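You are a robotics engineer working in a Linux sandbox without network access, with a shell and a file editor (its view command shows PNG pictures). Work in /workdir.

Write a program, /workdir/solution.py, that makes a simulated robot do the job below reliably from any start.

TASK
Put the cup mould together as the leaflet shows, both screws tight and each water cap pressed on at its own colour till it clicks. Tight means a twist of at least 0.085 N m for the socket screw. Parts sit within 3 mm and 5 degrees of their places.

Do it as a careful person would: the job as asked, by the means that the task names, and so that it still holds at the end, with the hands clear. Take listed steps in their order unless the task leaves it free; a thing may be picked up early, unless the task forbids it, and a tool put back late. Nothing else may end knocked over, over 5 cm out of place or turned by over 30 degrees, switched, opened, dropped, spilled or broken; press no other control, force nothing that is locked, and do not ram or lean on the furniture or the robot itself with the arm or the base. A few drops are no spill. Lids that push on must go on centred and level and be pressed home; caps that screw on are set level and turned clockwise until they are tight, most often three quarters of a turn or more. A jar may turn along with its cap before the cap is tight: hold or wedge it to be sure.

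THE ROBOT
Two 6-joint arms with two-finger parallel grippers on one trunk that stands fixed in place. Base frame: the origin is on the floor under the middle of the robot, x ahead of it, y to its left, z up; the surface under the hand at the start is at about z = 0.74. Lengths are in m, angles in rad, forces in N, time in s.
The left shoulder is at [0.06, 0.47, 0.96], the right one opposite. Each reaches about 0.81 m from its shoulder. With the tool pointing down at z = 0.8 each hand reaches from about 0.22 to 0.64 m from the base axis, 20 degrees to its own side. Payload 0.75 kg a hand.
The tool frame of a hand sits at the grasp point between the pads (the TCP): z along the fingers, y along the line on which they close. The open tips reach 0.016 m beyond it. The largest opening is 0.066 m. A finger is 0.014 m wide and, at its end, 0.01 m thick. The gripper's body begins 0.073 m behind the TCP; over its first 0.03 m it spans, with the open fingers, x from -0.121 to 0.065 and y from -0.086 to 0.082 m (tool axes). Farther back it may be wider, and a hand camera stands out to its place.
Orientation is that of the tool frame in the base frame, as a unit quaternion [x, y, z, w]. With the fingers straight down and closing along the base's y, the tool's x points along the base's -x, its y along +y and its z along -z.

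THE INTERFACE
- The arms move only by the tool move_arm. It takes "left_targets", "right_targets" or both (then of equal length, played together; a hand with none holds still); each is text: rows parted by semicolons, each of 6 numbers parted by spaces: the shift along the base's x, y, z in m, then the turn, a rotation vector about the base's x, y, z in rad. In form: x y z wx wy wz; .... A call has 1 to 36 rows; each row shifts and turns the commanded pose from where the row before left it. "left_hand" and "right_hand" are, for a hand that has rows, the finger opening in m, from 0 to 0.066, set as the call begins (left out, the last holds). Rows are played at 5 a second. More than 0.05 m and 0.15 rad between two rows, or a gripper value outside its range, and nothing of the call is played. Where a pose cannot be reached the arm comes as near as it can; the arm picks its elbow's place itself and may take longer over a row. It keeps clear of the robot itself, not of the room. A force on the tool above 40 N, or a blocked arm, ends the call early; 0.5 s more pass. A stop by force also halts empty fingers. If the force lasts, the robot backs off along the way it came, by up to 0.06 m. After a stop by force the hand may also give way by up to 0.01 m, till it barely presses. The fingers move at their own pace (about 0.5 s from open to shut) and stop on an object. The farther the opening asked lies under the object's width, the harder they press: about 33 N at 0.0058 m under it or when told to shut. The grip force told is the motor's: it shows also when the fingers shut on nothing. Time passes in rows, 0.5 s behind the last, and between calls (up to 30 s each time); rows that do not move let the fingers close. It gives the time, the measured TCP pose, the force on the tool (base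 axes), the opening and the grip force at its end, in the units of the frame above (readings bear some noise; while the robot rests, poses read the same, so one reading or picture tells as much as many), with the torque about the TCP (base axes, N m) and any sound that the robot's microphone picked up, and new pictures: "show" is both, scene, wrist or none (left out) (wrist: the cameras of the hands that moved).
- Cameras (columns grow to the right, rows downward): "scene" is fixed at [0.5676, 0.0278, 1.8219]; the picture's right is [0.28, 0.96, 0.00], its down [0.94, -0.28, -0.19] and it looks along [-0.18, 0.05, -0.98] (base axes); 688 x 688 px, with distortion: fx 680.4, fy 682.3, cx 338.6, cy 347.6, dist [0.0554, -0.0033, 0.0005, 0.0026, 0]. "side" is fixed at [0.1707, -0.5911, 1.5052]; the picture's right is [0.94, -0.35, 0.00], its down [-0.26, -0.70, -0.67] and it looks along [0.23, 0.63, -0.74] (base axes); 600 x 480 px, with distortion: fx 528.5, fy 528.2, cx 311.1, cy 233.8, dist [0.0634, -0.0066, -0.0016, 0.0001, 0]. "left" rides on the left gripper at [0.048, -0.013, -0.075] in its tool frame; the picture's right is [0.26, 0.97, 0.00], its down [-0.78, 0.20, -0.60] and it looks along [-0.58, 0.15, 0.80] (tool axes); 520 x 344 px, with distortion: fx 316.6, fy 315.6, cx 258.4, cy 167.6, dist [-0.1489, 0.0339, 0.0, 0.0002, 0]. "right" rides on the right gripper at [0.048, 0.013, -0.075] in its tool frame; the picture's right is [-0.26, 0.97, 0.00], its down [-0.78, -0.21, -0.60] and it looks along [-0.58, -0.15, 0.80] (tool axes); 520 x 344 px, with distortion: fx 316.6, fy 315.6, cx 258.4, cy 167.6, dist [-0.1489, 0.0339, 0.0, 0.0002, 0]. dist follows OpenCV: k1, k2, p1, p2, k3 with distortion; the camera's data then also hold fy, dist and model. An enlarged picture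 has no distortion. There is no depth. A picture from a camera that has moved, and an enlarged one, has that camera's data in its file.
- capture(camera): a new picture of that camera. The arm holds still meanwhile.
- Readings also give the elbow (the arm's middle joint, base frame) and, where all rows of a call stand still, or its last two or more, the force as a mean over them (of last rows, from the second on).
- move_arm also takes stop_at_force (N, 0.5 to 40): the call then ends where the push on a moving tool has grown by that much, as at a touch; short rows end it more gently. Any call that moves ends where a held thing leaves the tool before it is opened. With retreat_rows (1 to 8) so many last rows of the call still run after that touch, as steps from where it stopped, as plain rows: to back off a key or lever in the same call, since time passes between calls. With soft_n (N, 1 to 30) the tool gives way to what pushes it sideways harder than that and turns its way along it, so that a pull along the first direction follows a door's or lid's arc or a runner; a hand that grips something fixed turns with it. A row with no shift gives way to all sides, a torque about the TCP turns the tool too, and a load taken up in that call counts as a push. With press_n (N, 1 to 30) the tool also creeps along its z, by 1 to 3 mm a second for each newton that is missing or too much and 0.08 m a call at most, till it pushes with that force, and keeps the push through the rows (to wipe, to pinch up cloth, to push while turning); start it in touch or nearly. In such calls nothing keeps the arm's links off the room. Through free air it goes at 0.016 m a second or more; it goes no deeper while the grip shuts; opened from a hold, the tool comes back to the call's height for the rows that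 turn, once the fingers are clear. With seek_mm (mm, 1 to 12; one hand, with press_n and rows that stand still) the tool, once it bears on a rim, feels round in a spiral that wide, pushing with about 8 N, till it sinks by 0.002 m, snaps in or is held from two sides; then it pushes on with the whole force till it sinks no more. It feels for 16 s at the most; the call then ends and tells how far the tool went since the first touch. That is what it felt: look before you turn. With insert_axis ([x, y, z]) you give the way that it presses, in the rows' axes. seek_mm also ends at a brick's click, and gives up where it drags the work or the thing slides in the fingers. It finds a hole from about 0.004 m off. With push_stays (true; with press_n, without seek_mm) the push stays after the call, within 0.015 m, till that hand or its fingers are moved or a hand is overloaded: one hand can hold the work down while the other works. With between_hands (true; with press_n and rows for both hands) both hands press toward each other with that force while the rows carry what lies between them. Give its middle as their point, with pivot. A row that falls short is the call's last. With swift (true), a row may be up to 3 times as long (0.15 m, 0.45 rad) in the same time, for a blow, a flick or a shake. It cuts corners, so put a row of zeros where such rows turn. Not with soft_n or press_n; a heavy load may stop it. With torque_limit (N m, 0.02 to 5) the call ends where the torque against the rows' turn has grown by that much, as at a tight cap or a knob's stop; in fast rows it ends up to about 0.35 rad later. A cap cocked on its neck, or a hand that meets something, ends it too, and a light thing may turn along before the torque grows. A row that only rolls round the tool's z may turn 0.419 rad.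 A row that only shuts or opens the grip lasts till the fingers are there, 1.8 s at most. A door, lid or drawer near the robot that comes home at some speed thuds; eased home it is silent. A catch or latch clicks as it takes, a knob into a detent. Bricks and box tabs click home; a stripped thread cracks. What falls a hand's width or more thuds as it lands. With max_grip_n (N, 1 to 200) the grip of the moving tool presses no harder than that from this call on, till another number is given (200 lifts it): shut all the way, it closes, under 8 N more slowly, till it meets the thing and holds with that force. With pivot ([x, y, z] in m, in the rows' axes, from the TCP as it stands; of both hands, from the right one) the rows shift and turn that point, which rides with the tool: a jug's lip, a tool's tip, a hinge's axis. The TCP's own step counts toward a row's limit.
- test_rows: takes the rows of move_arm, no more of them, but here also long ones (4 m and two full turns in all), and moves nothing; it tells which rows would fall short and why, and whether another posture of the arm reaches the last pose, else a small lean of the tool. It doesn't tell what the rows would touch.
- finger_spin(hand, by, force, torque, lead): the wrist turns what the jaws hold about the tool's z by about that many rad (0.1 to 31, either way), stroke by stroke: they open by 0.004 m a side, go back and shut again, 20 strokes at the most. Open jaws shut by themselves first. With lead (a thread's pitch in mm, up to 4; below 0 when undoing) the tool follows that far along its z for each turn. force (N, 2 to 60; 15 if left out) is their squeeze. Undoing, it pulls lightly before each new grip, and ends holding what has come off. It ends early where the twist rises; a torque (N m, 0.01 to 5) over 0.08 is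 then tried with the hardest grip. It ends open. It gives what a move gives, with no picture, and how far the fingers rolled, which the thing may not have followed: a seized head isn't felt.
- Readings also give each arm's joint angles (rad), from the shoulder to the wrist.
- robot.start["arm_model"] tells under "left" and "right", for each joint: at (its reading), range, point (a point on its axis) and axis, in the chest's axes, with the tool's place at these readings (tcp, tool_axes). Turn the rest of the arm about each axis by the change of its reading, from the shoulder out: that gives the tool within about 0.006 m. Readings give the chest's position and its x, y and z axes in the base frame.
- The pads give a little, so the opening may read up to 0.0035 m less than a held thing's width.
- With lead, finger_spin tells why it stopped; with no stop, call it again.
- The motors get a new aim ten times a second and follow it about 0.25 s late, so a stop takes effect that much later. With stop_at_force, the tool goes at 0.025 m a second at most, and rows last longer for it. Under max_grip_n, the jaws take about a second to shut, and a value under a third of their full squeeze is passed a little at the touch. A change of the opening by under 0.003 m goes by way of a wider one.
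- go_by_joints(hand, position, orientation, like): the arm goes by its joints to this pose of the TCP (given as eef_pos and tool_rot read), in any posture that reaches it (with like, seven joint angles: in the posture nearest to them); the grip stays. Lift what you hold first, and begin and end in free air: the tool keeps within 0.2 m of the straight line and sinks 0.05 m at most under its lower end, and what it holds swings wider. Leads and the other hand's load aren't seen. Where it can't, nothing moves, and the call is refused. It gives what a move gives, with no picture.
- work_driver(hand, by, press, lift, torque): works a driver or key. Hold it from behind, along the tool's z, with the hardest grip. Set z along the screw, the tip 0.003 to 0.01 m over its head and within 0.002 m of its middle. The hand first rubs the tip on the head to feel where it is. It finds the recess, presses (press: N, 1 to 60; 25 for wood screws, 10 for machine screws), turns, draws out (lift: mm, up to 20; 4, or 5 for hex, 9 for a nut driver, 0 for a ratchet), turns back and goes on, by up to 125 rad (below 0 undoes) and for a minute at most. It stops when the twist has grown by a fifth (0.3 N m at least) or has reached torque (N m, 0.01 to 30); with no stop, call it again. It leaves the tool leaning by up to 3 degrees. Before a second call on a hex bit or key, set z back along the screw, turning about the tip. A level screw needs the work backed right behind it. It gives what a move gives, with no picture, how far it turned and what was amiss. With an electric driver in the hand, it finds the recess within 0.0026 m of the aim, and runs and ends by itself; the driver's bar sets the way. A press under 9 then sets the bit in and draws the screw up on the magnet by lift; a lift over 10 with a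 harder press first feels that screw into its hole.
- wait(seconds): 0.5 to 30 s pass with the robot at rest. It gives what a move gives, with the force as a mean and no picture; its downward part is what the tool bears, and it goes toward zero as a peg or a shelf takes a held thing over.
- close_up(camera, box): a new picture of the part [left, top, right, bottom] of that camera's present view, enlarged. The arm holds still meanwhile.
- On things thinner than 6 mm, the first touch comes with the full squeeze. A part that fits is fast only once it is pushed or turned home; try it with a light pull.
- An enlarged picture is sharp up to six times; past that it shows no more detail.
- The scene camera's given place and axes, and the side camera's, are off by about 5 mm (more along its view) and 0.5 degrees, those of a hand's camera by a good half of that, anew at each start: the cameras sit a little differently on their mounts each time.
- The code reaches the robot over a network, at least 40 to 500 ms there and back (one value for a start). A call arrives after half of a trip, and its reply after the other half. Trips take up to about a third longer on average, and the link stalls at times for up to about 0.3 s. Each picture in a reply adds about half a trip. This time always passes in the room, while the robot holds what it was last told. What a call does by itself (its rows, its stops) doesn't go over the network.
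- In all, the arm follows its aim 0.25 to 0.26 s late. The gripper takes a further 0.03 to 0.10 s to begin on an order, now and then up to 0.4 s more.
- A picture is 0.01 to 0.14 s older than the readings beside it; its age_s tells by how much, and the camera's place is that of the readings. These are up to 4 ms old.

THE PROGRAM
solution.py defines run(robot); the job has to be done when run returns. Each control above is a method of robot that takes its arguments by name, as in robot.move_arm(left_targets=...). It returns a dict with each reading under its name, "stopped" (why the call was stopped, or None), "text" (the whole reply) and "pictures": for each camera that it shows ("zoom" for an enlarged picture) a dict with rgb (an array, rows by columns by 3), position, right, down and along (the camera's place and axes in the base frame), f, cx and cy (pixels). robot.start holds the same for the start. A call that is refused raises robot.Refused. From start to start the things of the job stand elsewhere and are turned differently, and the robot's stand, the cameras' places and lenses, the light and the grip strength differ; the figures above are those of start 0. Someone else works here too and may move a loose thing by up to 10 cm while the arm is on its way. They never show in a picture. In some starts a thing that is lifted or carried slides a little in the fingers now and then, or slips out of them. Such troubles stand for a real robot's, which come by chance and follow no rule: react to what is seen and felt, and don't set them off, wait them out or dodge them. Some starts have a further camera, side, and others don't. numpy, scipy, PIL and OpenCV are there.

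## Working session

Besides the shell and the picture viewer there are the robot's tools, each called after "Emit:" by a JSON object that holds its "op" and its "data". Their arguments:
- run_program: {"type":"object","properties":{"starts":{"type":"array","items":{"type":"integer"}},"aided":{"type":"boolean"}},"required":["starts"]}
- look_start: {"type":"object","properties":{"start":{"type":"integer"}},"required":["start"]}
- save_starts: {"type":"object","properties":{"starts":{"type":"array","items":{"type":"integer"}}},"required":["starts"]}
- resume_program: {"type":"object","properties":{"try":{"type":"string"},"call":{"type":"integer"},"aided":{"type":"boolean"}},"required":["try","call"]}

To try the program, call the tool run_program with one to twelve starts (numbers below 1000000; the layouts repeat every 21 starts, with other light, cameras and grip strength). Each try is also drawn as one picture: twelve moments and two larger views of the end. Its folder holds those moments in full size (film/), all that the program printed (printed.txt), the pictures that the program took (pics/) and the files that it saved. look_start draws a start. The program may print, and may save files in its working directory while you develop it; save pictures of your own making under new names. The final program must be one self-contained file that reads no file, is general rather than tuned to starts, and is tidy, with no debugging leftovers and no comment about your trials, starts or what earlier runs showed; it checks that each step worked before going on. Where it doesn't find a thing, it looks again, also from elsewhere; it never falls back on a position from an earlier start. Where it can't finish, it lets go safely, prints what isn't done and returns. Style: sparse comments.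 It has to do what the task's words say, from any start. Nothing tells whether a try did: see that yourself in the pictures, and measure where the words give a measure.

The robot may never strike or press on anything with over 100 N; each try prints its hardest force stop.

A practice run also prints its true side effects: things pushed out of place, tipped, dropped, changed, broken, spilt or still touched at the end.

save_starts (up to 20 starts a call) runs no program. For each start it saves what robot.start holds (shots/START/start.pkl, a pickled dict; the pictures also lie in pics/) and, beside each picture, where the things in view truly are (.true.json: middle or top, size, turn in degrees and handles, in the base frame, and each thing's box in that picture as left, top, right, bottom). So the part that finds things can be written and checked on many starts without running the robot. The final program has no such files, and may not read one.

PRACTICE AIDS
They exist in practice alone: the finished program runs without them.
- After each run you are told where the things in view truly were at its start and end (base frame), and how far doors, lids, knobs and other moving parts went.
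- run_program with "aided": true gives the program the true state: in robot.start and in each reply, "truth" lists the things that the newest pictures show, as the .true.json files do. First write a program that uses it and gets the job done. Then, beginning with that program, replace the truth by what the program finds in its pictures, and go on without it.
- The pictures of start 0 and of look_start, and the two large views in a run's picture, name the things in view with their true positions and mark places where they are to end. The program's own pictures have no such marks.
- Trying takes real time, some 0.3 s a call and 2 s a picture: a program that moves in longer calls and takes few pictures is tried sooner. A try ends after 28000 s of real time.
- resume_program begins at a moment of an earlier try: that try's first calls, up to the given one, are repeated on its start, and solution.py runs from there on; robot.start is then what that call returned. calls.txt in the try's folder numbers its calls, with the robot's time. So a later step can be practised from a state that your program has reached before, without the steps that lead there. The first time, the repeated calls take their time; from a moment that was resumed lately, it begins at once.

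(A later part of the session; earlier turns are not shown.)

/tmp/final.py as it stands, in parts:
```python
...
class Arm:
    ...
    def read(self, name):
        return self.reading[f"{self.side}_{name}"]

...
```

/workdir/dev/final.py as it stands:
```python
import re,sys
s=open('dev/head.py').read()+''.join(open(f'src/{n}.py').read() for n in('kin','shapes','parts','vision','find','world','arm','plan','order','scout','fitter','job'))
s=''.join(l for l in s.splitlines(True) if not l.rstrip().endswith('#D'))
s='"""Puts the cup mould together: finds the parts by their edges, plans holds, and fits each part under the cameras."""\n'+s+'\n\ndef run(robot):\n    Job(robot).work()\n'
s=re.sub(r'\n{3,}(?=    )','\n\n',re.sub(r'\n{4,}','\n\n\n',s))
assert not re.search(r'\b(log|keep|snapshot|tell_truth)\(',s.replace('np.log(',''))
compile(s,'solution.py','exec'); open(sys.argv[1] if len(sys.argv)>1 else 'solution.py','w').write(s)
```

```bash
cd /workdir; cat src/world.py; cat dev/head.py
```

```text
PLATES = ("stripper", "cavity", "runner")
COUNT = {"stripper": 1, "cavity": 1, "runner": 1, "pillar": 2, "collar": 1, "ring": 2, "insert": 2, "core": 2,
         "red cap": 1, "blue cap": 1, "bush": 1, "screw": 2}
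SYMMETRIC = ("ring", "collar", "pillar")
HALF_TURN = pose(rz(np.pi))
RACK_BEHIND, HOLDER_BESIDE = pose(p=(0, 0.137, 0)), pose(p=(0.24, 0.135, 0))
LIKELY = 0.42
IN_HOLDER = pose(p=KEY_FOOT * MM * UP)


class Thing:
    def __init__(self, kind, T):
        self.kind, self.T, self.solids = kind, T, SHAPES[kind]
        self.loose, self.round = kind in COUNT, isinstance(self.solids[0], Turned)
        self.placed, self.examined, self.turned, self.twist, self.heading = False, False, 0.0, 0.0, None

    @property
    def body(self):
        return self.solids, self.T

    @property
    def fallen(self):
        return self.T[2, 2] < 0.9

    @property
    def overturned(self):
        return self.kind in PLATES and self.fallen

    @property
    def level(self):
        """The height of the face on which a round part rests."""
        r, z = self.solids[0].profile.T
        return self.T[2, 3] + (z * self.T[2, 2] - r * np.hypot(*self.T[:2, 2])).min()

    @property
    def middle(self):
        return apply(self.T, (self.solids[0].lo + self.solids[0].hi) / 2)


def gap(P, bodies, far=0.05):
    """How far each of the points lies from the nearest body, up to far."""
    out = np.full(P.shape[:-1], far)
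    for solids, T in bodies:
        local = apply(inv(T), P)
        for s in solids:
            near = ((local > s.lo - far) & (local < s.hi + far)).all(-1)
            if near.any():
                out[near] = np.minimum(out[near], s.gap(local[near]))
    return out


def tilts(most, step):
    """Turns that lean an upright axis, by up to so many degrees, in all directions."""
    return [rz(yaw) @ ry(tilt) for tilt in np.radians(np.arange(step, most, step))
            for yaw in np.linspace(0, 2 * np.pi, round(360 / step * np.sin(tilt)), endpoint=False)]


def aslant(kind):
    """All leaning postures of a round part, each with its lowest point a little over the origin."""
    things = [Thing(kind, pose(R)) for R in tilts(85 if kind in SYMMETRIC else 170, 13)]
    return [pose(p=[*-t.middle[:2], 0.014 - t.level]) @ t.T for t in things]


def leans(solids, T, bodies):
    """Whether a body in this pose touches another thing, without reaching far into any."""
    P = apply(T, solids[0].skin)
    gaps = gap(P, bodies)
    return -0.012 < gaps.min() < 0.002 and np.mean(gaps < -0.002) < 0.2 and P[:, 2].min() > TABLE - 0.002


def heights(P, bodies):
    """How high the bodies rise over these points of the table."""
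    levels = np.arange(0.002, 0.1, 0.002)
    return (levels * (gap(P[..., None, :] + np.outer(levels - 0.001, UP), bodies, 0.002) < 0)).max(-1)


def bedded(solid, T, bodies):
    """The pose in which a plate comes to rest, from flat on the table at T, on what lies there."""
    x, y, _ = solid.hi - 0.003
    P = apply(T, grid((X, 1.01 * x, x / 20), (Y, 1.01 * y, y / 6)))
    rises = np.c_[np.ones(len(P)), (P - T[:3, 3])[:, :2]]
    lift, a, b = linprog((1, 0, 0), -rises, -heights(P, bodies), bounds=(None, None)).x
    return motion(np.array([0, 0, lift, np.arctan(b), -np.arctan(a), 0]), T[:3, 3]) @ T


def rolled(kind, quarters):
    """How a plate rests on the plane z = 0 after so many quarter turns about its length."""
    _, y, z = SHAPES[kind][0].hi
    R = rot((quarters * np.pi / 2, 0, 0))
    return pose(R, (y if quarters % 2 else z / 2) * UP - z / 2 * R[:, 2])


def on_end(kind, sign):
    x, _, z = SHAPES[kind][0].hi
    return pose(ry(sign * np.pi / 2), (-sign * z / 2, 0, x))


def true_face(view, kind, T, others):
    """The plate's pose T or, if its screw holes show mirrored, the pose in which it is turned over."""
    scores = []
    for U in (T, T @ rolled(kind, 2)):
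        E = outline(view, SHAPES[kind], U, others, 1.5)
        E = E[np.hypot(*(np.abs(E[:, :2]) - np.multiply(SCREW_HOLE, MM)).T) < 0.004]
        scores.append(shift_scores(view, E, U, grid((U[:3, 0], 0.0011, 0.0005), (U[:3, 1], 0.0011, 0.0005)), 2).max() if len(E) > 8 else np.nan)
    log("   faces", kind, np.round(scores, 2))  #D
    return T @ rolled(kind, 2) if scores[1] > scores[0] + 0.15 else T


def pose_of(view, bodies):
    """The share of the bodies' edges that shows, and the first body's pose, when they are fitted as one."""
    T = bodies[0][1]
    D, share, _ = align(view, bodies, [], T[:3, 3], [0.01] * 5 + [0.03], (10, 8, 6, 4, 3, 2, 2))
    return share, D @ T


def colour_fits(kind, warm, red):
    if kind == "red cap":
        return red > 0.2 and red > 0.72 * warm
    if kind == "blue cap":
        return warm < -0.12
    if kind == "stripper":
        return warm < -0.04
    if kind in ("core", "collar"):
        return warm > 0.1 and red < 0.72 * warm
    return -0.08 < warm < (0.45 if kind == "ring" else 0.2)


class World:
    """What stands where. Its frame is the base frame, but for the scene camera's error along the table."""

    def __init__(self, robot):
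        self.robot = robot
        self.things = []
        self.corrections = {}
        self.upset, self.not_there, self.lost, self.on_mould = set(), [], [], True
        self.red_side = self.old_edges = None

    def bodies(self, *but):
        return [t.body for t in self.things if t not in but]

    def one(self, kind):
        return next(t for t in self.things if t.kind == kind)

    def top(self):
        """The plate that lies uppermost in the mould, or the base."""
        return max((t for t in self.things if t.kind == "base" or t.placed and t.kind in PLATES), key=lambda t: t.T[2, 3])

    def missing(self):
        return [k for k, n in COUNT.items() if sum(t.kind == k for t in self.things) < n]

    def picture(self, camera, box=None, white=None):
        if box is None:
            view = View(self.robot.capture(camera=camera)["pictures"][camera])
        else:
            view = View(self.robot.close_up(camera=camera, box=[int(b) for b in box])["pictures"]["zoom"])
        view.T = self.corrections.get(camera, np.eye(4)) @ view.T
        view.white = table_colour(view) if white is None else white
        return view

    def enlarge(self, camera, whole, uv, size):
        size = min(int(size), whole.w)
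        extent = np.array([size, size * whole.h // whole.w])
        corner = np.clip(uv - extent / 2, 0, (whole.w, whole.h) - extent).astype(int)
        return self.picture(camera, [*corner, *(corner + extent)], whole.white)

    def mould_view(self, camera, whole, base):
        points = np.vstack([apply(base @ pose(p=(0, y, z)), SHAPES["base"][1].skin) for y, z in ((0, 0.06), (0.09, 0))])
        uv = whole.project(points)
        size = (np.ptp(uv, axis=0) * (1, whole.w / whole.h)).max()
        return self.enlarge(camera, whole, (uv.min(0) + uv.max(0)) / 2, size + 16)

    def tiles(self, camera, whole):
        """Enlarged pictures that cover the table."""
        uv = plan_view(whole, 0.02, 0.02)[0][2:-2, 3:-3].reshape(-1, 2)
        uv = uv[whole.within(uv)]
        size = int(whole.w * 0.00062 / pixel_size(whole, self.one("base").middle))
        extent = np.array([size, size * whole.h // whole.w])
        counts = np.maximum(np.ceil((np.ptp(uv, axis=0) - 30) / (extent - 30)), 1).astype(int)
        us, vs = (np.linspace(a, b, n) for a, b, n in zip(uv.min(0) + extent / 2, uv.max(0) - extent / 2, counts))
        return [self.enlarge(camera, whole, np.array([u, v]), size) for u in us for v in vs
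                if (np.abs(uv - (u, v)) < extent / 2 - 15).all(1).sum() > 6]

    def find_fixtures(self, camera):
        whole = self.picture(camera)
        for guess in flat_search(whole, SHAPES["base"][0], 3):
            view = self.mould_view(camera, whole, guess)
            share, seen = max((pose_of(view, [(SHAPES["base"], guess @ turn)]) for turn in (np.eye(4), HALF_TURN)),
                              key=first)
            if share > 0.55:
                break
        else:
            raise Trouble("the mould's base is not in sight")
        both = pose_of(view, [(SHAPES["base"], seen), (SHAPES["rack"], seen @ RACK_BEHIND)])
        if both[0] > 0.85 * share:
            seen = both[1]
        eye = view.T[:3, 3]
        place = eye + (seen[:3, 3] - eye) * (TABLE - eye[2]) / (seen[2, 3] - eye[2])
        base = pose(rz(np.arctan2(seen[1, 0], seen[0, 0])), place)
        self.corrections[camera] = base @ inv(seen)
        for v in (whole, view):
            v.T = self.corrections[camera] @ v.T
        warm = tint(view, view.project(apply(base, [[(s * (NIPPLE[0] + 10) * MM, NIPPLE[1] * MM, 0.012) for s in (1, -1)]])))[0]
        self.red_side = 1 if warm[0, 0] > warm[0, 1] else -1
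        self.things = [Thing("base", base), Thing("leaflet", find_leaflet(whole, base))]
        tiles = self.tiles(camera, whole)
        self.old_edges = [cv2.dilate(view.edges(), np.ones((3, 3))) > 0.4 for view in tiles]
        self.find_fixture(tiles, "rack", [base @ RACK_BEHIND, *flat_search(whole, SHAPES["rack"][0], 2)])
        self.find_key(whole, tiles)
        return whole, tiles

    def find_fixture(self, views, kind, guesses):
        score, T = max((self.try_fit(views, kind, T @ turn) for T in guesses for turn in (np.eye(4), HALF_TURN)), key=first)
        self.things.append(Thing(kind, T))
        log(kind, round(score, 2), ((inv(self.one("base").T) @ T)[:2, 3] * 1e3).round(1), np.degrees(np.arctan2(T[1, 0], T[0, 0])).round())  #D

    def find_key(self, whole, tiles):
        base, handle = self.one("base").T, find_handle(whole)
        self.things = [t for t in self.things if t.kind not in ("key", "holder")]
        under = pose(base[:3, :3], handle[:3, 3])
        self.find_fixture(tiles, "key", [base @ HOLDER_BESIDE @ IN_HOLDER, handle @ IN_HOLDER])
        self.find_fixture(tiles, "holder", [base @ HOLDER_BESIDE, under, under @ pose(rz(np.pi / 2))])

    def try_fit(self, views, kind, T, others=()):
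        """A score for such a thing near T, and the pose in which it fits best."""
        thing, others = Thing(kind, T), [*self.bodies(), *others]
        view = clearest(views, thing.middle)
        thing.T = slide(view, thing.solids, T, others)
        if kind in PLATES and kind in self.upset:
            thing.T = true_face(view, kind, thing.T, others)
        return self.score(view, thing, others), thing.T

    def score(self, view, thing, others):
        score, sight, colour = match(view, thing.solids, thing.T, others)
        score *= min(1.0, 0.5 + sight)
        if not thing.loose or score < 0.15:
            return score
        if not colour_fits(thing.kind, *colour):
            return 0.0
        errors = sum(np.linalg.norm(t.middle - thing.middle) < 0.008 and t.T[:3, 2] @ thing.T[:3, 2] > 0.8 for t in self.not_there)
        if not self.expected(thing.kind, thing.T):
            score *= 0.7 if thing.round and thing.level > TABLE + 0.008 else min(1.0, 0.25 + 0.85 * novelty(view, thing, others))
        return score - 0.12 * errors

    def expected(self, kind, T):
        """Whether T is a place in the rack, or the one in which such a part was last known."""
        places = [t.T[:3, 3] for t in self.lost if t.kind == kind] + list(self.rack_holes()) * (kind == "pillar")
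        return T[2, 2] > 0.9 and any(np.linalg.norm(p - T[:3, 3]) < 0.003 for p in places)

    def taken(self, kind, T):
        return any(t.kind == kind and np.linalg.norm(t.middle - Thing(kind, T).middle) < 0.008 for t in self.things)

    def has_room(self, kind, T):
        P = np.vstack([Thing(kind, T).middle, apply(T, SHAPES[kind][0].skin)])
        return not self.taken(kind, T) and (self.expected(kind, T) or gap(P, self.bodies()).min() > -0.0025)

    def rack_holes(self):
        rack = self.one("rack")
        return apply(rack.T, [(x, y, 0.004) for x, y, d in rack.solids[0].holes if d > 0.012])

    def accept(self, views, guesses, others=()):
        """Takes in the best of the guesses, (kind, pose) pairs, for the things that are missing."""
        fits = [(*self.try_fit(views, kind, T, others), kind) for kind, T in guesses]
        for score, T, kind in sorted(fits, key=lambda f: -f[0]):
            if score > LIKELY and kind in self.missing() and self.has_room(kind, T):
                thing = Thing(kind, T)
                if self.score(clearest(views, thing.middle), thing, [*self.bodies(), *others]) > LIKELY:
                    self.things.append(thing)
                    log("   found", kind, round(score, 2), T[:3, 3], T[:3, 2].round(2))  #D

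    def strange_spots(self, views, others):
        """Places on the table near which a picture shows edges that no known thing explains."""
        spots = np.array([(x, y, TABLE) for x in np.arange(*AREA[:, 0], 0.04) for y in np.arange(*AREA[:, 1], 0.04)])
        strange, around = {}, grid((X, 0.04, 0.01), (Y, 0.04, 0.01))
        for view in views:
            edges = (view.edges() > 0.56) & (distances(view, [*self.bodies(), *others]) > 6)
            strange[view] = cv2.distanceTransform((~edges).astype(np.uint8), cv2.DIST_L2, 3)
        for spot in spots:
            view = clearest(views, spot + 0.01 * UP)
            uv, reach = view.project(spot + 0.01 * UP), 0.036 / pixel_size(view, spot)
            if reach > 20 and view.within(uv, -reach / 2) and view.sample(uv[None, None], strange[view])[0, 0] < reach:
                if on_table(view, view.project(spot + around)[None]).mean() > 0.2:
                    yield spot

    def postures(self, kind):
        """How such a part may stand or, once it has been upset, lie on a level face."""
        rests = SHAPES[kind][0].rests() if kind in self.upset else []
        lying = [pose(rz(a)) @ T for T in rests if T[2, 2] > -0.9 for a in np.arange(24) * np.pi / 12]
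        return [np.eye(4), *lying, *(T for T in rests if T[2, 2] < -0.9 and kind not in SYMMETRIC)]

    def guesses(self, views, kind, spots, others):
        postures, out = self.postures(kind), []
        found = [cell_search(clearest(views, p + 0.015 * UP), SHAPES[kind], pose(p=p) @ T, 0.02) for p in spots for T in postures]
        for score, T in sorted(found, key=lambda f: -f[0]):
            if score > 0.35 and len(out) < 12 + len(postures) and self.has_room(kind, T):
                if all(np.linalg.norm((T - U)[:3, 3]) > 0.004 + 0.006 * (T[2, 2] < 0.9) or T[:3, 2] @ U[:3, 2] < 0.8 for U in out):
                    out.append(T)
        scores = [self.score(clearest(views, T[:3, 3]), Thing(kind, T), [*self.bodies(), *others]) + 0.1 * (1 - k / len(out))
                  for k, T in enumerate(out)]
        return [(kind, out[k]) for k in np.argsort(scores)[::-1][:6 if len(postures) == 1 else 10]]

    def plate_guesses(self, view, kind):
        """A plate lies flat or, once it has been upset, on other things or on its side."""
        plate = SHAPES[kind][0]
        flat, (x, y, z) = flat_search(view, plate, 4), plate.hi / MM
        if kind not in self.upset:
            return flat
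        on_side = [T @ rolled(kind, 1) for T in flat_search(view, slab(2 * x, z, 0, 2 * y), 3)]
        return flat + [bedded(plate, T, self.bodies()) for T in flat] + on_side

    def decks(self):
        """Places on the mould where a part may have been left."""
        top, spots = self.top(), apply(self.one("base").T, grid((X, 0.12, 0.04), (Y, 0.04, 0.04)) + 0.012 * UP)
        return [*spots, *apply(top.T, grid((X, 0.08, 0.04), (Y, 0.01, 0.01)) + top.solids[0].hi[2] * UP)]

    def find_parts(self, whole, views, others=()):
        """Looks for the parts that are missing, on the table, in the rack and, if need be, on the mould."""
        likely = [(t.kind, t.T) for t in self.lost] + [("pillar", pose(p=p)) for p in self.rack_holes()]
        for group in (PLATES, [k for k in COUNT if k not in (*PLATES, "screw")], ["screw"]):
            known = 0
            while known < len(self.things) and (kinds := [k for k in self.missing() if k in group]):
                known = len(self.things)
                if group is PLATES:
                    guesses = [(k, T) for k in kinds for T in self.plate_guesses(whole, k)]
                else:
                    spots = [*self.strange_spots(views, others), *(self.decks() if self.on_mould else ())]
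                    guesses = [g for k in kinds for g in self.guesses(views, k, spots, others)]
                    log("   spots", len(spots))  #D
                self.accept(views, guesses + [g for g in likely if g[0] in kinds], others)

    def best_posture(self, thing, looks):
        """The score and the pose with which a part fits best in all these pictures, each with the fingers in it."""
        kind, solids, others = thing.kind, thing.solids, self.bodies(thing)
        for view, hand in looks:
            view.discount(view.project(scene_outline(view, [*others, hand], [], 2)[:, :3]), 10)

        def fit(T, half, step, slack, rise):
            shifts = grid((X, half, step), (Y, half, step), (UP, half * rise, step))
            scores = sum(shift_scores(view, outline(view, solids, T, (), 10, -1e4), T, shifts, slack) for view, _ in looks)
            return scores.max(), pose(p=shifts[scores.argmax()]) @ T

        def refine(T, leaning):
            middle = Thing(kind, T).middle
            axes = T[:3, :2].T if leaning else [UP]
            spins = (motion(np.r_[0, 0, 0, spin], middle) for spin in grid(*[(axis, 0.121, 0.06) for axis in axes]))
            T = max((fit(spin @ T, 0.0031, 0.001, 4, leaning) for spin in spins), key=first)[1]
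            for view, hand in looks * leaning:
                T = align(view, [(solids, T)], [*others, hand], middle, [0.001] * 3 + [0.03] * 3, (4, 3, 2))[0] @ T
            fits = [(view, Thing(kind, slide(view, solids, T, [*others, hand], 4)), [*others, hand]) for view, hand in looks]
            scores = sorted(self.score(*f) for f in fits)
            return np.mean(scores + scores[1:] * 2) * (not leaning or leans(solids, T, others)), T

        spot, found = pose(p=[*thing.middle[:2], thing.level]), [(0, thing.T)]
        holes = [p for p in self.rack_holes() if kind == "pillar" and np.hypot(*(p - thing.middle)[:2]) < 0.06]
        wedged = [pose(R, p + 0.022 * UP - 0.006 * R[:, 2]) for p in holes for R in tilts(45, 6)]
        for leaning, half, poses in ((0, 0.03, spot @ self.postures(kind)), (1, 0.0031, wedged), (1, 0.03, spot @ aslant(kind))):
            if max(found, key=first)[0] < 0.42:
                rough = [fit(T, half, 0.003, 10, leaning * min(0.018 / half, 1)) for T in poses]
                found += [refine(T, leaning) for _, T in sorted(rough, key=first)[-12:]]
        log("   postures", [(round(float(s), 2), *T[:3, 2].round(1).tolist()) for s, T in sorted(found, key=first)[::-1][:5]])  #D
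        return max(found, key=first)

    def revise(self, whole, views, others=()):
        """Forgets the loose parts that do not show where they should, and looks for those that are missing."""
        for thing in [t for t in self.things if t.loose and not t.placed]:
            view, rest = clearest(views, thing.middle), [*self.bodies(thing), *others]
            if view.within(view.project(thing.middle), 10) and pixel_size(view, thing.middle) < 0.0013:
                T = slide(view, thing.solids, thing.T, rest)
                score, sight, _ = match(view, thing.solids, T, rest)
                log("   still there", thing.kind, round(score, 2), round(sight, 2), ((T - thing.T)[:2, 3] * 1e3).round(1))  #D
                if sight > 0.75 and score < 0.25:
                    self.things.remove(thing)
                elif sight > 0.75 and score > 0.6 and np.linalg.norm((T - thing.T)[:3, 3]) > 0.003:
                    thing.T = T
        if self.missing():
            log("   looking for", self.missing())  #D
            self.find_parts(whole, views, others)
            log("   missing", self.missing())  #D

    def changes(self, views):
        """The places where the scene camera shows most edges that it did not show at first, off the known parts."""
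        amount, spots = 0, []
        for view, old in zip(views, self.old_edges):
            new = (view.edges() > 0.52) & ~old & (distances(view, [t.body for t in self.things if t.loose]) > 5)
            uv, x, y = plan_view(view, 0.015, 0.004)
            amount = np.maximum(amount, view.sample(uv, cv2.GaussianBlur(np.float32(new), (0, 0), 14)) * view.within(uv))
        while amount.max() > 0.03 and len(spots) < 3:
            j, i = np.unravel_index(amount.argmax(), amount.shape)
            spots.append(np.array([x[i], y[j], TABLE]))
            log("   change", spots[-1], amount.max().round(3))  #D
            cv2.circle(amount, (int(i), int(j)), 15, 0, -1)
        return spots

    def look_again(self, camera):
        """Revises what stands where; gives the places that have changed."""
        whole = self.picture(camera)
        tiles = self.tiles(camera, whole)
        self.revise(whole, tiles)
        return self.changes(tiles)

    def look_with_hand(self, view, own_fingers):
        view.white = table_colour(view, [own_fingers, *self.bodies()])
        self.revise(view, [view], [own_fingers])
import re
from collections import Counter, namedtuple
from contextlib import suppress
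from functools import lru_cache
from itertools import combinations, product

import cv2
import numpy as np
from scipy.linalg import null_space
from scipy.ndimage import map_coordinates
from scipy.optimize import linprog
from scipy.spatial import ConvexHull, cKDTree
from scipy.spatial.transform import Rotation
```

```bash
cd /workdir; python3 dev/final.py my/final.py; cat > dev/unused.py <<'EOF'
import ast,sys,collections,builtins
src=open(sys.argv[1]).read(); t=ast.parse(src)
loads=collections.Counter(); attrs=collections.Counter(); astore=set()
for n in ast.walk(t):
    if isinstance(n,ast.Name) and isinstance(n.ctx,ast.Load): loads[n.id]+=1
    if isinstance(n,ast.Attribute):
        if isinstance(n.ctx,ast.Load): attrs[n.attr]+=1
        else: astore.add(n.attr)
    if isinstance(n,ast.AugAssign) and isinstance(n.target,ast.Attribute): pass
top=set()
for n in t.body:
    if isinstance(n,(ast.FunctionDef,ast.ClassDef)): top.add(n.name)
    elif isinstance(n,(ast.Import,ast.ImportFrom)): top|={(a.asname or a.name).split('.')[0] for a in n.names}
    else: top|={x.id for x in ast.walk(n) if isinstance(x,ast.Name) and isinstance(x.ctx,ast.Store)}
print('unused top',[x for x in top if not loads[x]])
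for c in t.body:
    if isinstance(c,ast.ClassDef):
        for f in c.body:
            if isinstance(f,ast.FunctionDef) and not attrs[f.name] and not f.name.startswith('__'): print('unused method',c.name,f.name)
print('attrs never read',[a for a in astore if not attrs[a]])
for f in ast.walk(t):
    if isinstance(f,ast.FunctionDef):
        st={x.id for x in ast.walk(f) if isinstance(x,ast.Name) and isinstance(x.ctx,ast.Store)}|{a.arg for a in f.args.args}
        ld={x.id for x in ast.walk(f) if isinstance(x,ast.Name) and isinstance(x.ctx,ast.Load)}
        u=st-ld-{'_','self'}
        if u: print('unused local',f.name,u)
allst={x.id for x in ast.walk(t) if isinstance(x,ast.Name) and isinstance(x.ctx,ast.Store)}|{a.arg for x in ast.walk(t) if isinstance(x,ast.arguments) for a in x.args+x.kwonlyargs+[y for y in (x.vararg,x.kwarg) if y]}|{x.name for x in ast.walk(t) if isinstance(x,(ast.FunctionDef,ast.ExceptHandler))}
print('undefined',[x for x in loads if x not in top|allst and not hasattr(builtins,x)])
print('longest',max(map(len,src.splitlines())),len(src.splitlines()))
EOF
python3 dev/unused.py my/final.py; grep -n "#" my/final.py
```

```text
unused top ['_', 'run']
attrs never read []
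unused local find_fixture {'score'}
unused local peck {'attempt'}
unused local run_in {'clear'}
undefined []
longest 144 2887
1531:# For each kind: its width where it is held, the heights over its foot at which the fingertips may end,
1532:# and the top of the band on which they bear (mm).
1537:# A plate can also be held by the web between its two big holes.
1574:# With `skew`, they come askew and turn the part straight as they shut.
1724:# `turn` is about the part's own axis. The empty hand comes or goes by `back` along its fingers;
1725:# `way` is the lift and the way back with the part.
1862:# In the leaflet's order: the part, its places (mm, the mould's axes), the height of its foot there,
1863:# and the height at which it meets a rim on the way down.
2605:# The twist is reckoned from the motors, so it must read well over the 0.085 N m that are asked for.
```

```bash
cd /workdir; export OMP_NUM_THREADS=1 OPENBLAS_NUM_THREADS=1; grep -n "attempt" src/fitter.py; cat dev/ed.py; cat > dev/e18.py <<'EOF'
exec(open('dev/ed.py').read())
import inspect
EOF
cat src/fitter.py
```

```text
53:        for attempt in range(3):
54:            if attempt or tight:
55:                arm.line(backed(beside, 0.014), 0.005, free=not attempt)
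58:            if any(arm.settle(tool, pinch, widen * slack, 4, not tight and widen == 1) for widen in (1, 1.5, 2 + 0.7 * attempt)):
138:        for attempt in range(PECKS):
146:                log("NOTE pecks", arm.load.kind, target.kind, attempt + 1)  #D
184:            for attempt in range(12):
186:                    arm.line(seat(rim + 0.005) @ inv(arm.grip), 0.005, free=attempt == 0)
192:                arm.rub(arm.held()[:3, 3], 6 + attempt % 3, 0.001 + 0.0004 * min(attempt, 6), -off() * (1, 1, 0))
197:                    log("NOTE slow fit", thing.kind, attempt) if attempt > 2 else 0  #D
199:                anew = attempt % 3 == 2 or cocked()
def sub(f,a,b,n=1):
    s=open(f).read(); assert s.count(a)>=1,(f,a); assert n==0 or s.count(a)==n,(f,a,s.count(a)); open(f,'w').write(s.replace(a,b))
def between(f,a,b,new):
    s=open(f).read(); assert s.count(a)==1,(f,a,s.count(a)); i=s.index(a); j=s.index(b,i+1) if b else len(s); open(f,'w').write(s[:i]+new+s[j:])


PECKS = 24
COARSE = np.array([0.002, 0.002, 0.001, 0.03, 0.03, 0.03])
SNUG = np.array([0.001, 0.001, 0.0008, 0.02, 0.02, 0.03])
FINE = np.array([0.0005, 0.0005, 0.0015, 0.012, 0.012, 0.05])


class Fitter(Scout):
    """Takes things up and puts them in their places."""

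    def take(self, thing, plan):
        arm, kind, hold, stance = plan.arm, thing.kind, plan.hold, plan.take
        turn, giver = stance.turn, self.other(arm)

        def part():
            return thing.T @ turn

        self.travel(arm, arm.way_up(backed(part() @ hold.tool, LOOK_BACK), 0, stance.back - LOOK_BACK), stance.opening)
        arm.opening, arm.retreat = stance.opening, (0, stance.back - LOOK_BACK)
        self.look_at(arm, thing)
        arm.line(backed(part() @ hold.tool, 0.02), 0.012)
        arm.retreat = (0, stance.back - 0.02)
        self.look_at(arm, thing, 6)
        tool = part() @ hold.tool
        arm.retreat = (0, stance.back)
        self.close_in(arm, thing, tool, COARSE if hold.width > 0.015 and stance.cost < 5 else SNUG)
        log("   at grasp", (small_motion(arm.tool() @ inv(tool), apply(tool, PINCH)) * 1e3).round(1))  #D
        arm.set_fingers(0)
        log("   gripped", arm.width, arm.read("gripper_force"), (small_motion(arm.tool() @ inv(tool), apply(tool, PINCH)) * 1e3).round(1))  #D
        if not -0.0045 < arm.width - hold.width < 0.002:
            raise Trouble(f"the fingers missed the {kind}")
        grip = inv(hold.tool)
        grip[[0, 2], 3] = (inv(arm.tool()) @ part())[[0, 2], 3]
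        arm.load, arm.hold, arm.grip, arm.retreat, arm.shown = thing, hold, grip, stance.way, 1.0
        arm.first_grip = grip  #D
        if giver.load is thing:
            self.let_go(giver, stance, arm.held())
            self.withdraw(giver)
        self.withdraw(arm)
        log("   lifted", arm.width, arm.read("contact_force"))  #D
        arm.check_grip(arm.view())

    def close_in(self, arm, thing, tool, slack):
        """Brings the open fingers round a part; in a tight place they come down where there is most room."""
        pinch, bodies = apply(tool, PINCH), self.world.bodies(None if thing.round else thing)
        P = apply_each(np.array([tool, backed(tool, 0.006)]), hand_points(arm.side, arm.opening, 4)).reshape(-1, 3)
        shifts = grid((tool[:3, 0], 0.0041, 0.001), (tool[:3, 1], 0.0021, 0.001))
        room = gap(P[gap(P, bodies, 0.01) < 0.009] + shifts[:, None], bodies, 0.004).min(1, initial=0.004)
        beside = pose(p=shifts[(room - 0.2 * np.linalg.norm(shifts, axis=1)).argmax()]) @ tool
        log("   room", round(room[len(room) // 2] * 1e3, 1), round(room.max() * 1e3, 1), ((beside - tool)[:3, 3] * 1e3).round(1))  #D
        tight = room[len(room) // 2] < 0.0035
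        for attempt in range(3):
            if attempt or tight:
                arm.line(backed(beside, 0.014), 0.005, free=not attempt)
                arm.settle(backed(beside, 0.014), pinch, SNUG * (1, 1, 2, 1, 1, 1), 5)
            arm.line(backed(beside, 0.003), 0.005, free=not tight)
            if any(arm.settle(tool, pinch, widen * slack, 4, not tight and widen == 1) for widen in (1, 1.5, 2 + 0.7 * attempt)):
                return
            log("NOTE not settled", (small_motion(arm.tool() @ inv(tool), pinch) * 1e3).round(1))  #D
        raise Trouble("the fingers do not get round the part")

    def withdraw(self, arm):
        """Leaves by the way that was planned, gently at first."""
        way = arm.way_up(arm.tool(), *arm.retreat)
        if len(way) > 1:
            gentle = [T for A, B in zip(way, way[1:3]) for T in straight(A, B, 0.005)]
            arm.go(gentle + way[3:], free=False)
        arm.retreat = (0, 0)

    def off(self, arm, goal):  #D
        x = small_motion(inv(goal) @ arm.held(), np.zeros(3))  #D
        return np.r_[x[:3] * 1e3, np.degrees(x[3:])].round(2)  #D

    def let_go(self, arm, stance, T):
        arm.load.T, arm.load, arm.retreat = T, None, (0, stance.back)
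        with suppress(Trouble):
            arm.relax()
        arm.set_fingers(stance.opening)
        arm.line(backed(arm.tool(), 0.04), 0.008, free=False)
        arm.retreat = (0, stance.back - 0.04)

    def stand(self, arm, stance, spot):
        """Sets the part down on the table."""
        thing, T = arm.load, spot @ stance.turn

        def height():
            return (arm.held() - T)[2, 3]

        def look():
            view = arm.view()
            arm.check_grip(view)
            arm.locate(view, self.world.bodies(thing, self.world.one("leaflet")), [thing.body], doubt=0.001)

        self.travel(arm, arm.way_up(raised(T, 0.016) @ inv(arm.grip)))
        look()
        for _ in range(4):
            arm.settle(raised(T, 0.004) @ inv(arm.grip), T[:3, 3], np.array([0.003, 0.003, 0.0015, 0.012, 0.012, 0.05]), 8)
            T[:2, 3] = arm.held()[:2, 3]
            for _ in range(4):
                if height() > 0.0004:
                    arm.line(raised(arm.tool(), -0.0003 - height()), 0.002, free=False)
                    log("   lowered", self.off(arm, T), arm.read("contact_force"))  #D
            look()
            log("   standing", self.off(arm, T))  #D
            if height() < 0.002 and (thing.round and thing.fallen or arm.held()[2, :3] @ T[2, :3] > np.cos(0.04)):
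                break
        x = small_motion(arm.held() @ inv(T), T[:3, 3]) * (1, 1, 0, 0, 0, 1)
        self.let_go(arm, stance, motion(x, T[:3, 3]) @ T)
        self.look_at(arm, thing)
        self.withdraw(arm)

    def aim_at(self, arm, mouth, slack, tries=4):
        """Holds the load over the mouth, on the line along which the shoulder will lower it."""
        point = mouth[:3, 3]
        for height in (0.003, None):
            height = height or max(arm.held()[2, 3] - point[2], 0.001)
            arm.settle(pose(p=height * arm.slant(point)) @ mouth @ inv(arm.grip), point, slack, tries)
        log("   ready", self.off(arm, mouth), (((arm.held()[:3, 3] - point) - arm.slant(point) * (arm.held()[2, 3] - point[2]))[:2] * 1e3).round(2))  #D

    def lower(self, arm, seat):
        """Lowers the load toward its seat for as long as it goes."""
        before = np.inf
        while 0.001 < (arm.held() - seat)[2, 3] < before - 0.003:
            before = (arm.held() - seat)[2, 3]
            arm.line(raised(seat, max(before - 0.011, 0)) @ inv(arm.grip), 0.003, free=False)
            log("   down", self.off(arm, seat), arm.read("contact_force"))  #D

    def peck(self, arm, target, mouth, then):
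        """Sets the tip of a thin thing on the mouth of its hole again and again, till it sinks in.

        The other hand watches, keeping clear of the poses that the thing is then to take."""
        point, unseen = mouth[:3, 3], 0
        arm.line(raised(mouth, 0.009) @ inv(arm.grip), 0.005)
        posts = self.posts(arm, point, [T @ inv(arm.grip) for T in then])
        self.watch(arm, target, point, posts)
        log("   hovering", self.off(arm, mouth))  #D
        for attempt in range(PECKS):
            self.aim_at(arm, mouth, FINE * (0.8, 0.8, 0.7, 1.5, 1.5, 0.6))
            arm.dip(point, arm.held()[2, 3] - point[2] + 0.003)
            log("   dipped", self.off(arm, mouth), arm.read("contact_force"))  #D
            unseen = 0 if self.watch(arm, target, point, posts) else unseen + 1
            x, y, z = arm.held()[:3, 3] - point
            log("   pecked", self.off(arm, mouth))  #D
            if not unseen and z < -0.0016 and np.hypot(x, y) < (0.0035 if z < -0.004 else 0.002):
                log("NOTE pecks", arm.load.kind, target.kind, attempt + 1)  #D
                return
            for _ in range(3):
                if arm.held()[2, 3] < point[2] + 0.0012:
                    arm.dip(point, arm.held()[2, 3] - point[2] - 0.003)
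            if unseen > 2:
                break
        raise Trouble(f"the {arm.load.kind} does not go into its hole")

    def fit(self, arm, stance, goal):
        """Puts the part into the mould: it is rubbed round the rim till it sinks, and then pressed home."""
        thing, base = arm.load, self.world.one("base")
        step, plate, cap = STEPS[STAGE[thing.kind]], thing.kind in PLATES, "cap" in thing.kind
        rim = (step.rim - step.foot) * MM
        host = base if plate or cap else self.world.top()
        half_turns = round((yaw_of(host.T) - yaw_of(base.T)) / np.pi)
        level = upright(yaw_of(base.T) + np.pi * half_turns, [*base.T[:2, 3], host.T[2, 3]])
        place = inv(level) @ goal @ stance.turn
        slack = FINE * (1, 1, 1, 1, 1, 0.12) * 1.5 if plate else FINE
        clicks = arm.clicks

        def seat(height=0.0):
            return raised(host.T @ place, height)

        def off():
            return (arm.held() - seat())[:3, 3]

        def height():
            return off()[2] + 0.05 * plate * abs(arm.held()[2, 0])

        def inside():
            return height() < rim - 0.004 and np.hypot(*off()[:2]) < 0.007

        def cocked():
            return arm.held()[2, 2] < np.cos(0.035)

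        def rub_in():
            anew = True
            for attempt in range(12):
                if anew:
                    arm.line(seat(rim + 0.005) @ inv(arm.grip), 0.005, free=attempt == 0)
                    self.sight(arm)
                    log("   hover", self.off(arm, seat()))  #D
                    self.aim_at(arm, seat(rim), slack, 3)
                    arm.dip(seat(rim)[:3, 3], off()[2] - rim + 0.0005)
                    log("   touch", self.off(arm, seat()), arm.read("contact_force"))  #D
                arm.rub(arm.held()[:3, 3], 6 + attempt % 3, 0.001 + 0.0004 * min(attempt, 6), -off() * (1, 1, 0))
                log("   rubbed", self.off(arm, seat()), arm.read("contact_force"))  #D
                self.sight(arm)
                log("   now at", self.off(arm, seat()))  #D
                if inside():
                    log("NOTE slow fit", thing.kind, attempt) if attempt > 2 else 0  #D
                    return
                anew = attempt % 3 == 2 or cocked()
            raise Trouble(f"the {thing.kind} does not go in")

        def press_home():
            for push in (6, 10, 14, 18, 22, 26) if cap else (6, 9, 12):
                self.lower(arm, seat())
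                arm.rub(arm.held()[:3, 3], push, 0.00017 * min(push - 6, 6), -off() * (1, 1, 0) * (push > 6))
                log("   pressed", push, self.off(arm, seat()), arm.read("contact_force"))  #D
                self.sight(arm)
                log("   sits", self.off(arm, seat()))  #D
                if arm.clicks > clicks if cap else height() < 0.0015 + 0.0001 * (push - 6):
                    return True
                if cap and push > 6 and height() > 0.0035 or plate and cocked():
                    break
            return False

        self.travel(arm, arm.way_up(seat(max(stance.way[0], rim + 0.014)) @ inv(arm.grip)))
        self.sight(arm)
        arm.retreat, home = (stance.way[0], 0), False
        try:
            if thing.kind == "screw":
                self.peck(arm, host, seat(rim), [seat()])
                self.lower(arm, seat(0.001))
                self.park(self.other(arm))
            else:
                for _ in range(5 if cap else 1):
                    if not home:
                        rub_in()
                        home = press_home()
        except Trouble:
            if not (arm.lost_load() or inside()):
                raise
        self.let_go(arm, stance, arm.held())
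        self.confirm(arm, thing, seat(), arm.clicks > clicks if cap else home)
        self.withdraw(arm)

    def confirm(self, arm, thing, seat, pressed):
        """Checks in a picture, and if in doubt from elsewhere too, that the part which was let go sits in its place."""
        starts = (seat,) if pressed else (seat, raised(seat, (thing.T - seat)[2, 3]), thing.T)
        top = apply(seat, thing.solids[0].hi * UP)

        def fits(view):
            others = [*self.world.bodies(thing), arm.own_fingers()]
            for T in starts:
                D, share, _ = align(view, [(thing.solids, T)], others, T[:3, 3], [0.0005, 0.0005, 0.004, 0.01, 0.01, 0.005],
                                    (12, 8, 6, 4, 3, 2, 2))
                yield share, D @ T

        share, T = max(fits(self.sight(arm, thing)), key=first)
        log("   placed", thing.kind, pressed, round(share, 2), (small_motion(T @ inv(seat), seat[:3, 3]) * 1e3).round(1))  #D
        if share < (0.3 if pressed else 0.55):
            self.withdraw(arm)
            found = [(0, T)]
            for post in well_apart(list(self.vantages(arm, top, [self.other(arm).tool()], thing)), 2):
                self.travel(arm, [post], OPEN)
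                found += fits(arm.enlarge(self.sight(arm, thing), top, 0.16))
            share, T = max(found, key=first)
            log("NOTE second look", thing.kind, round(share, 2), (small_motion(T @ inv(seat), seat[:3, 3]) * 1e3).round(1))  #D
            if share < 0.5:
                raise Trouble(f"the {thing.kind} is not in its place")
        x, y, z = (T - seat)[:3, 3]
        thing.placed = pressed or "cap" not in thing.kind and max(np.hypot(x, y), z) < 0.0022
        thing.T, self.wanted = seat if thing.placed else T, None
        if not thing.placed:
            raise Trouble(f"the {thing.kind} does not go home")
```

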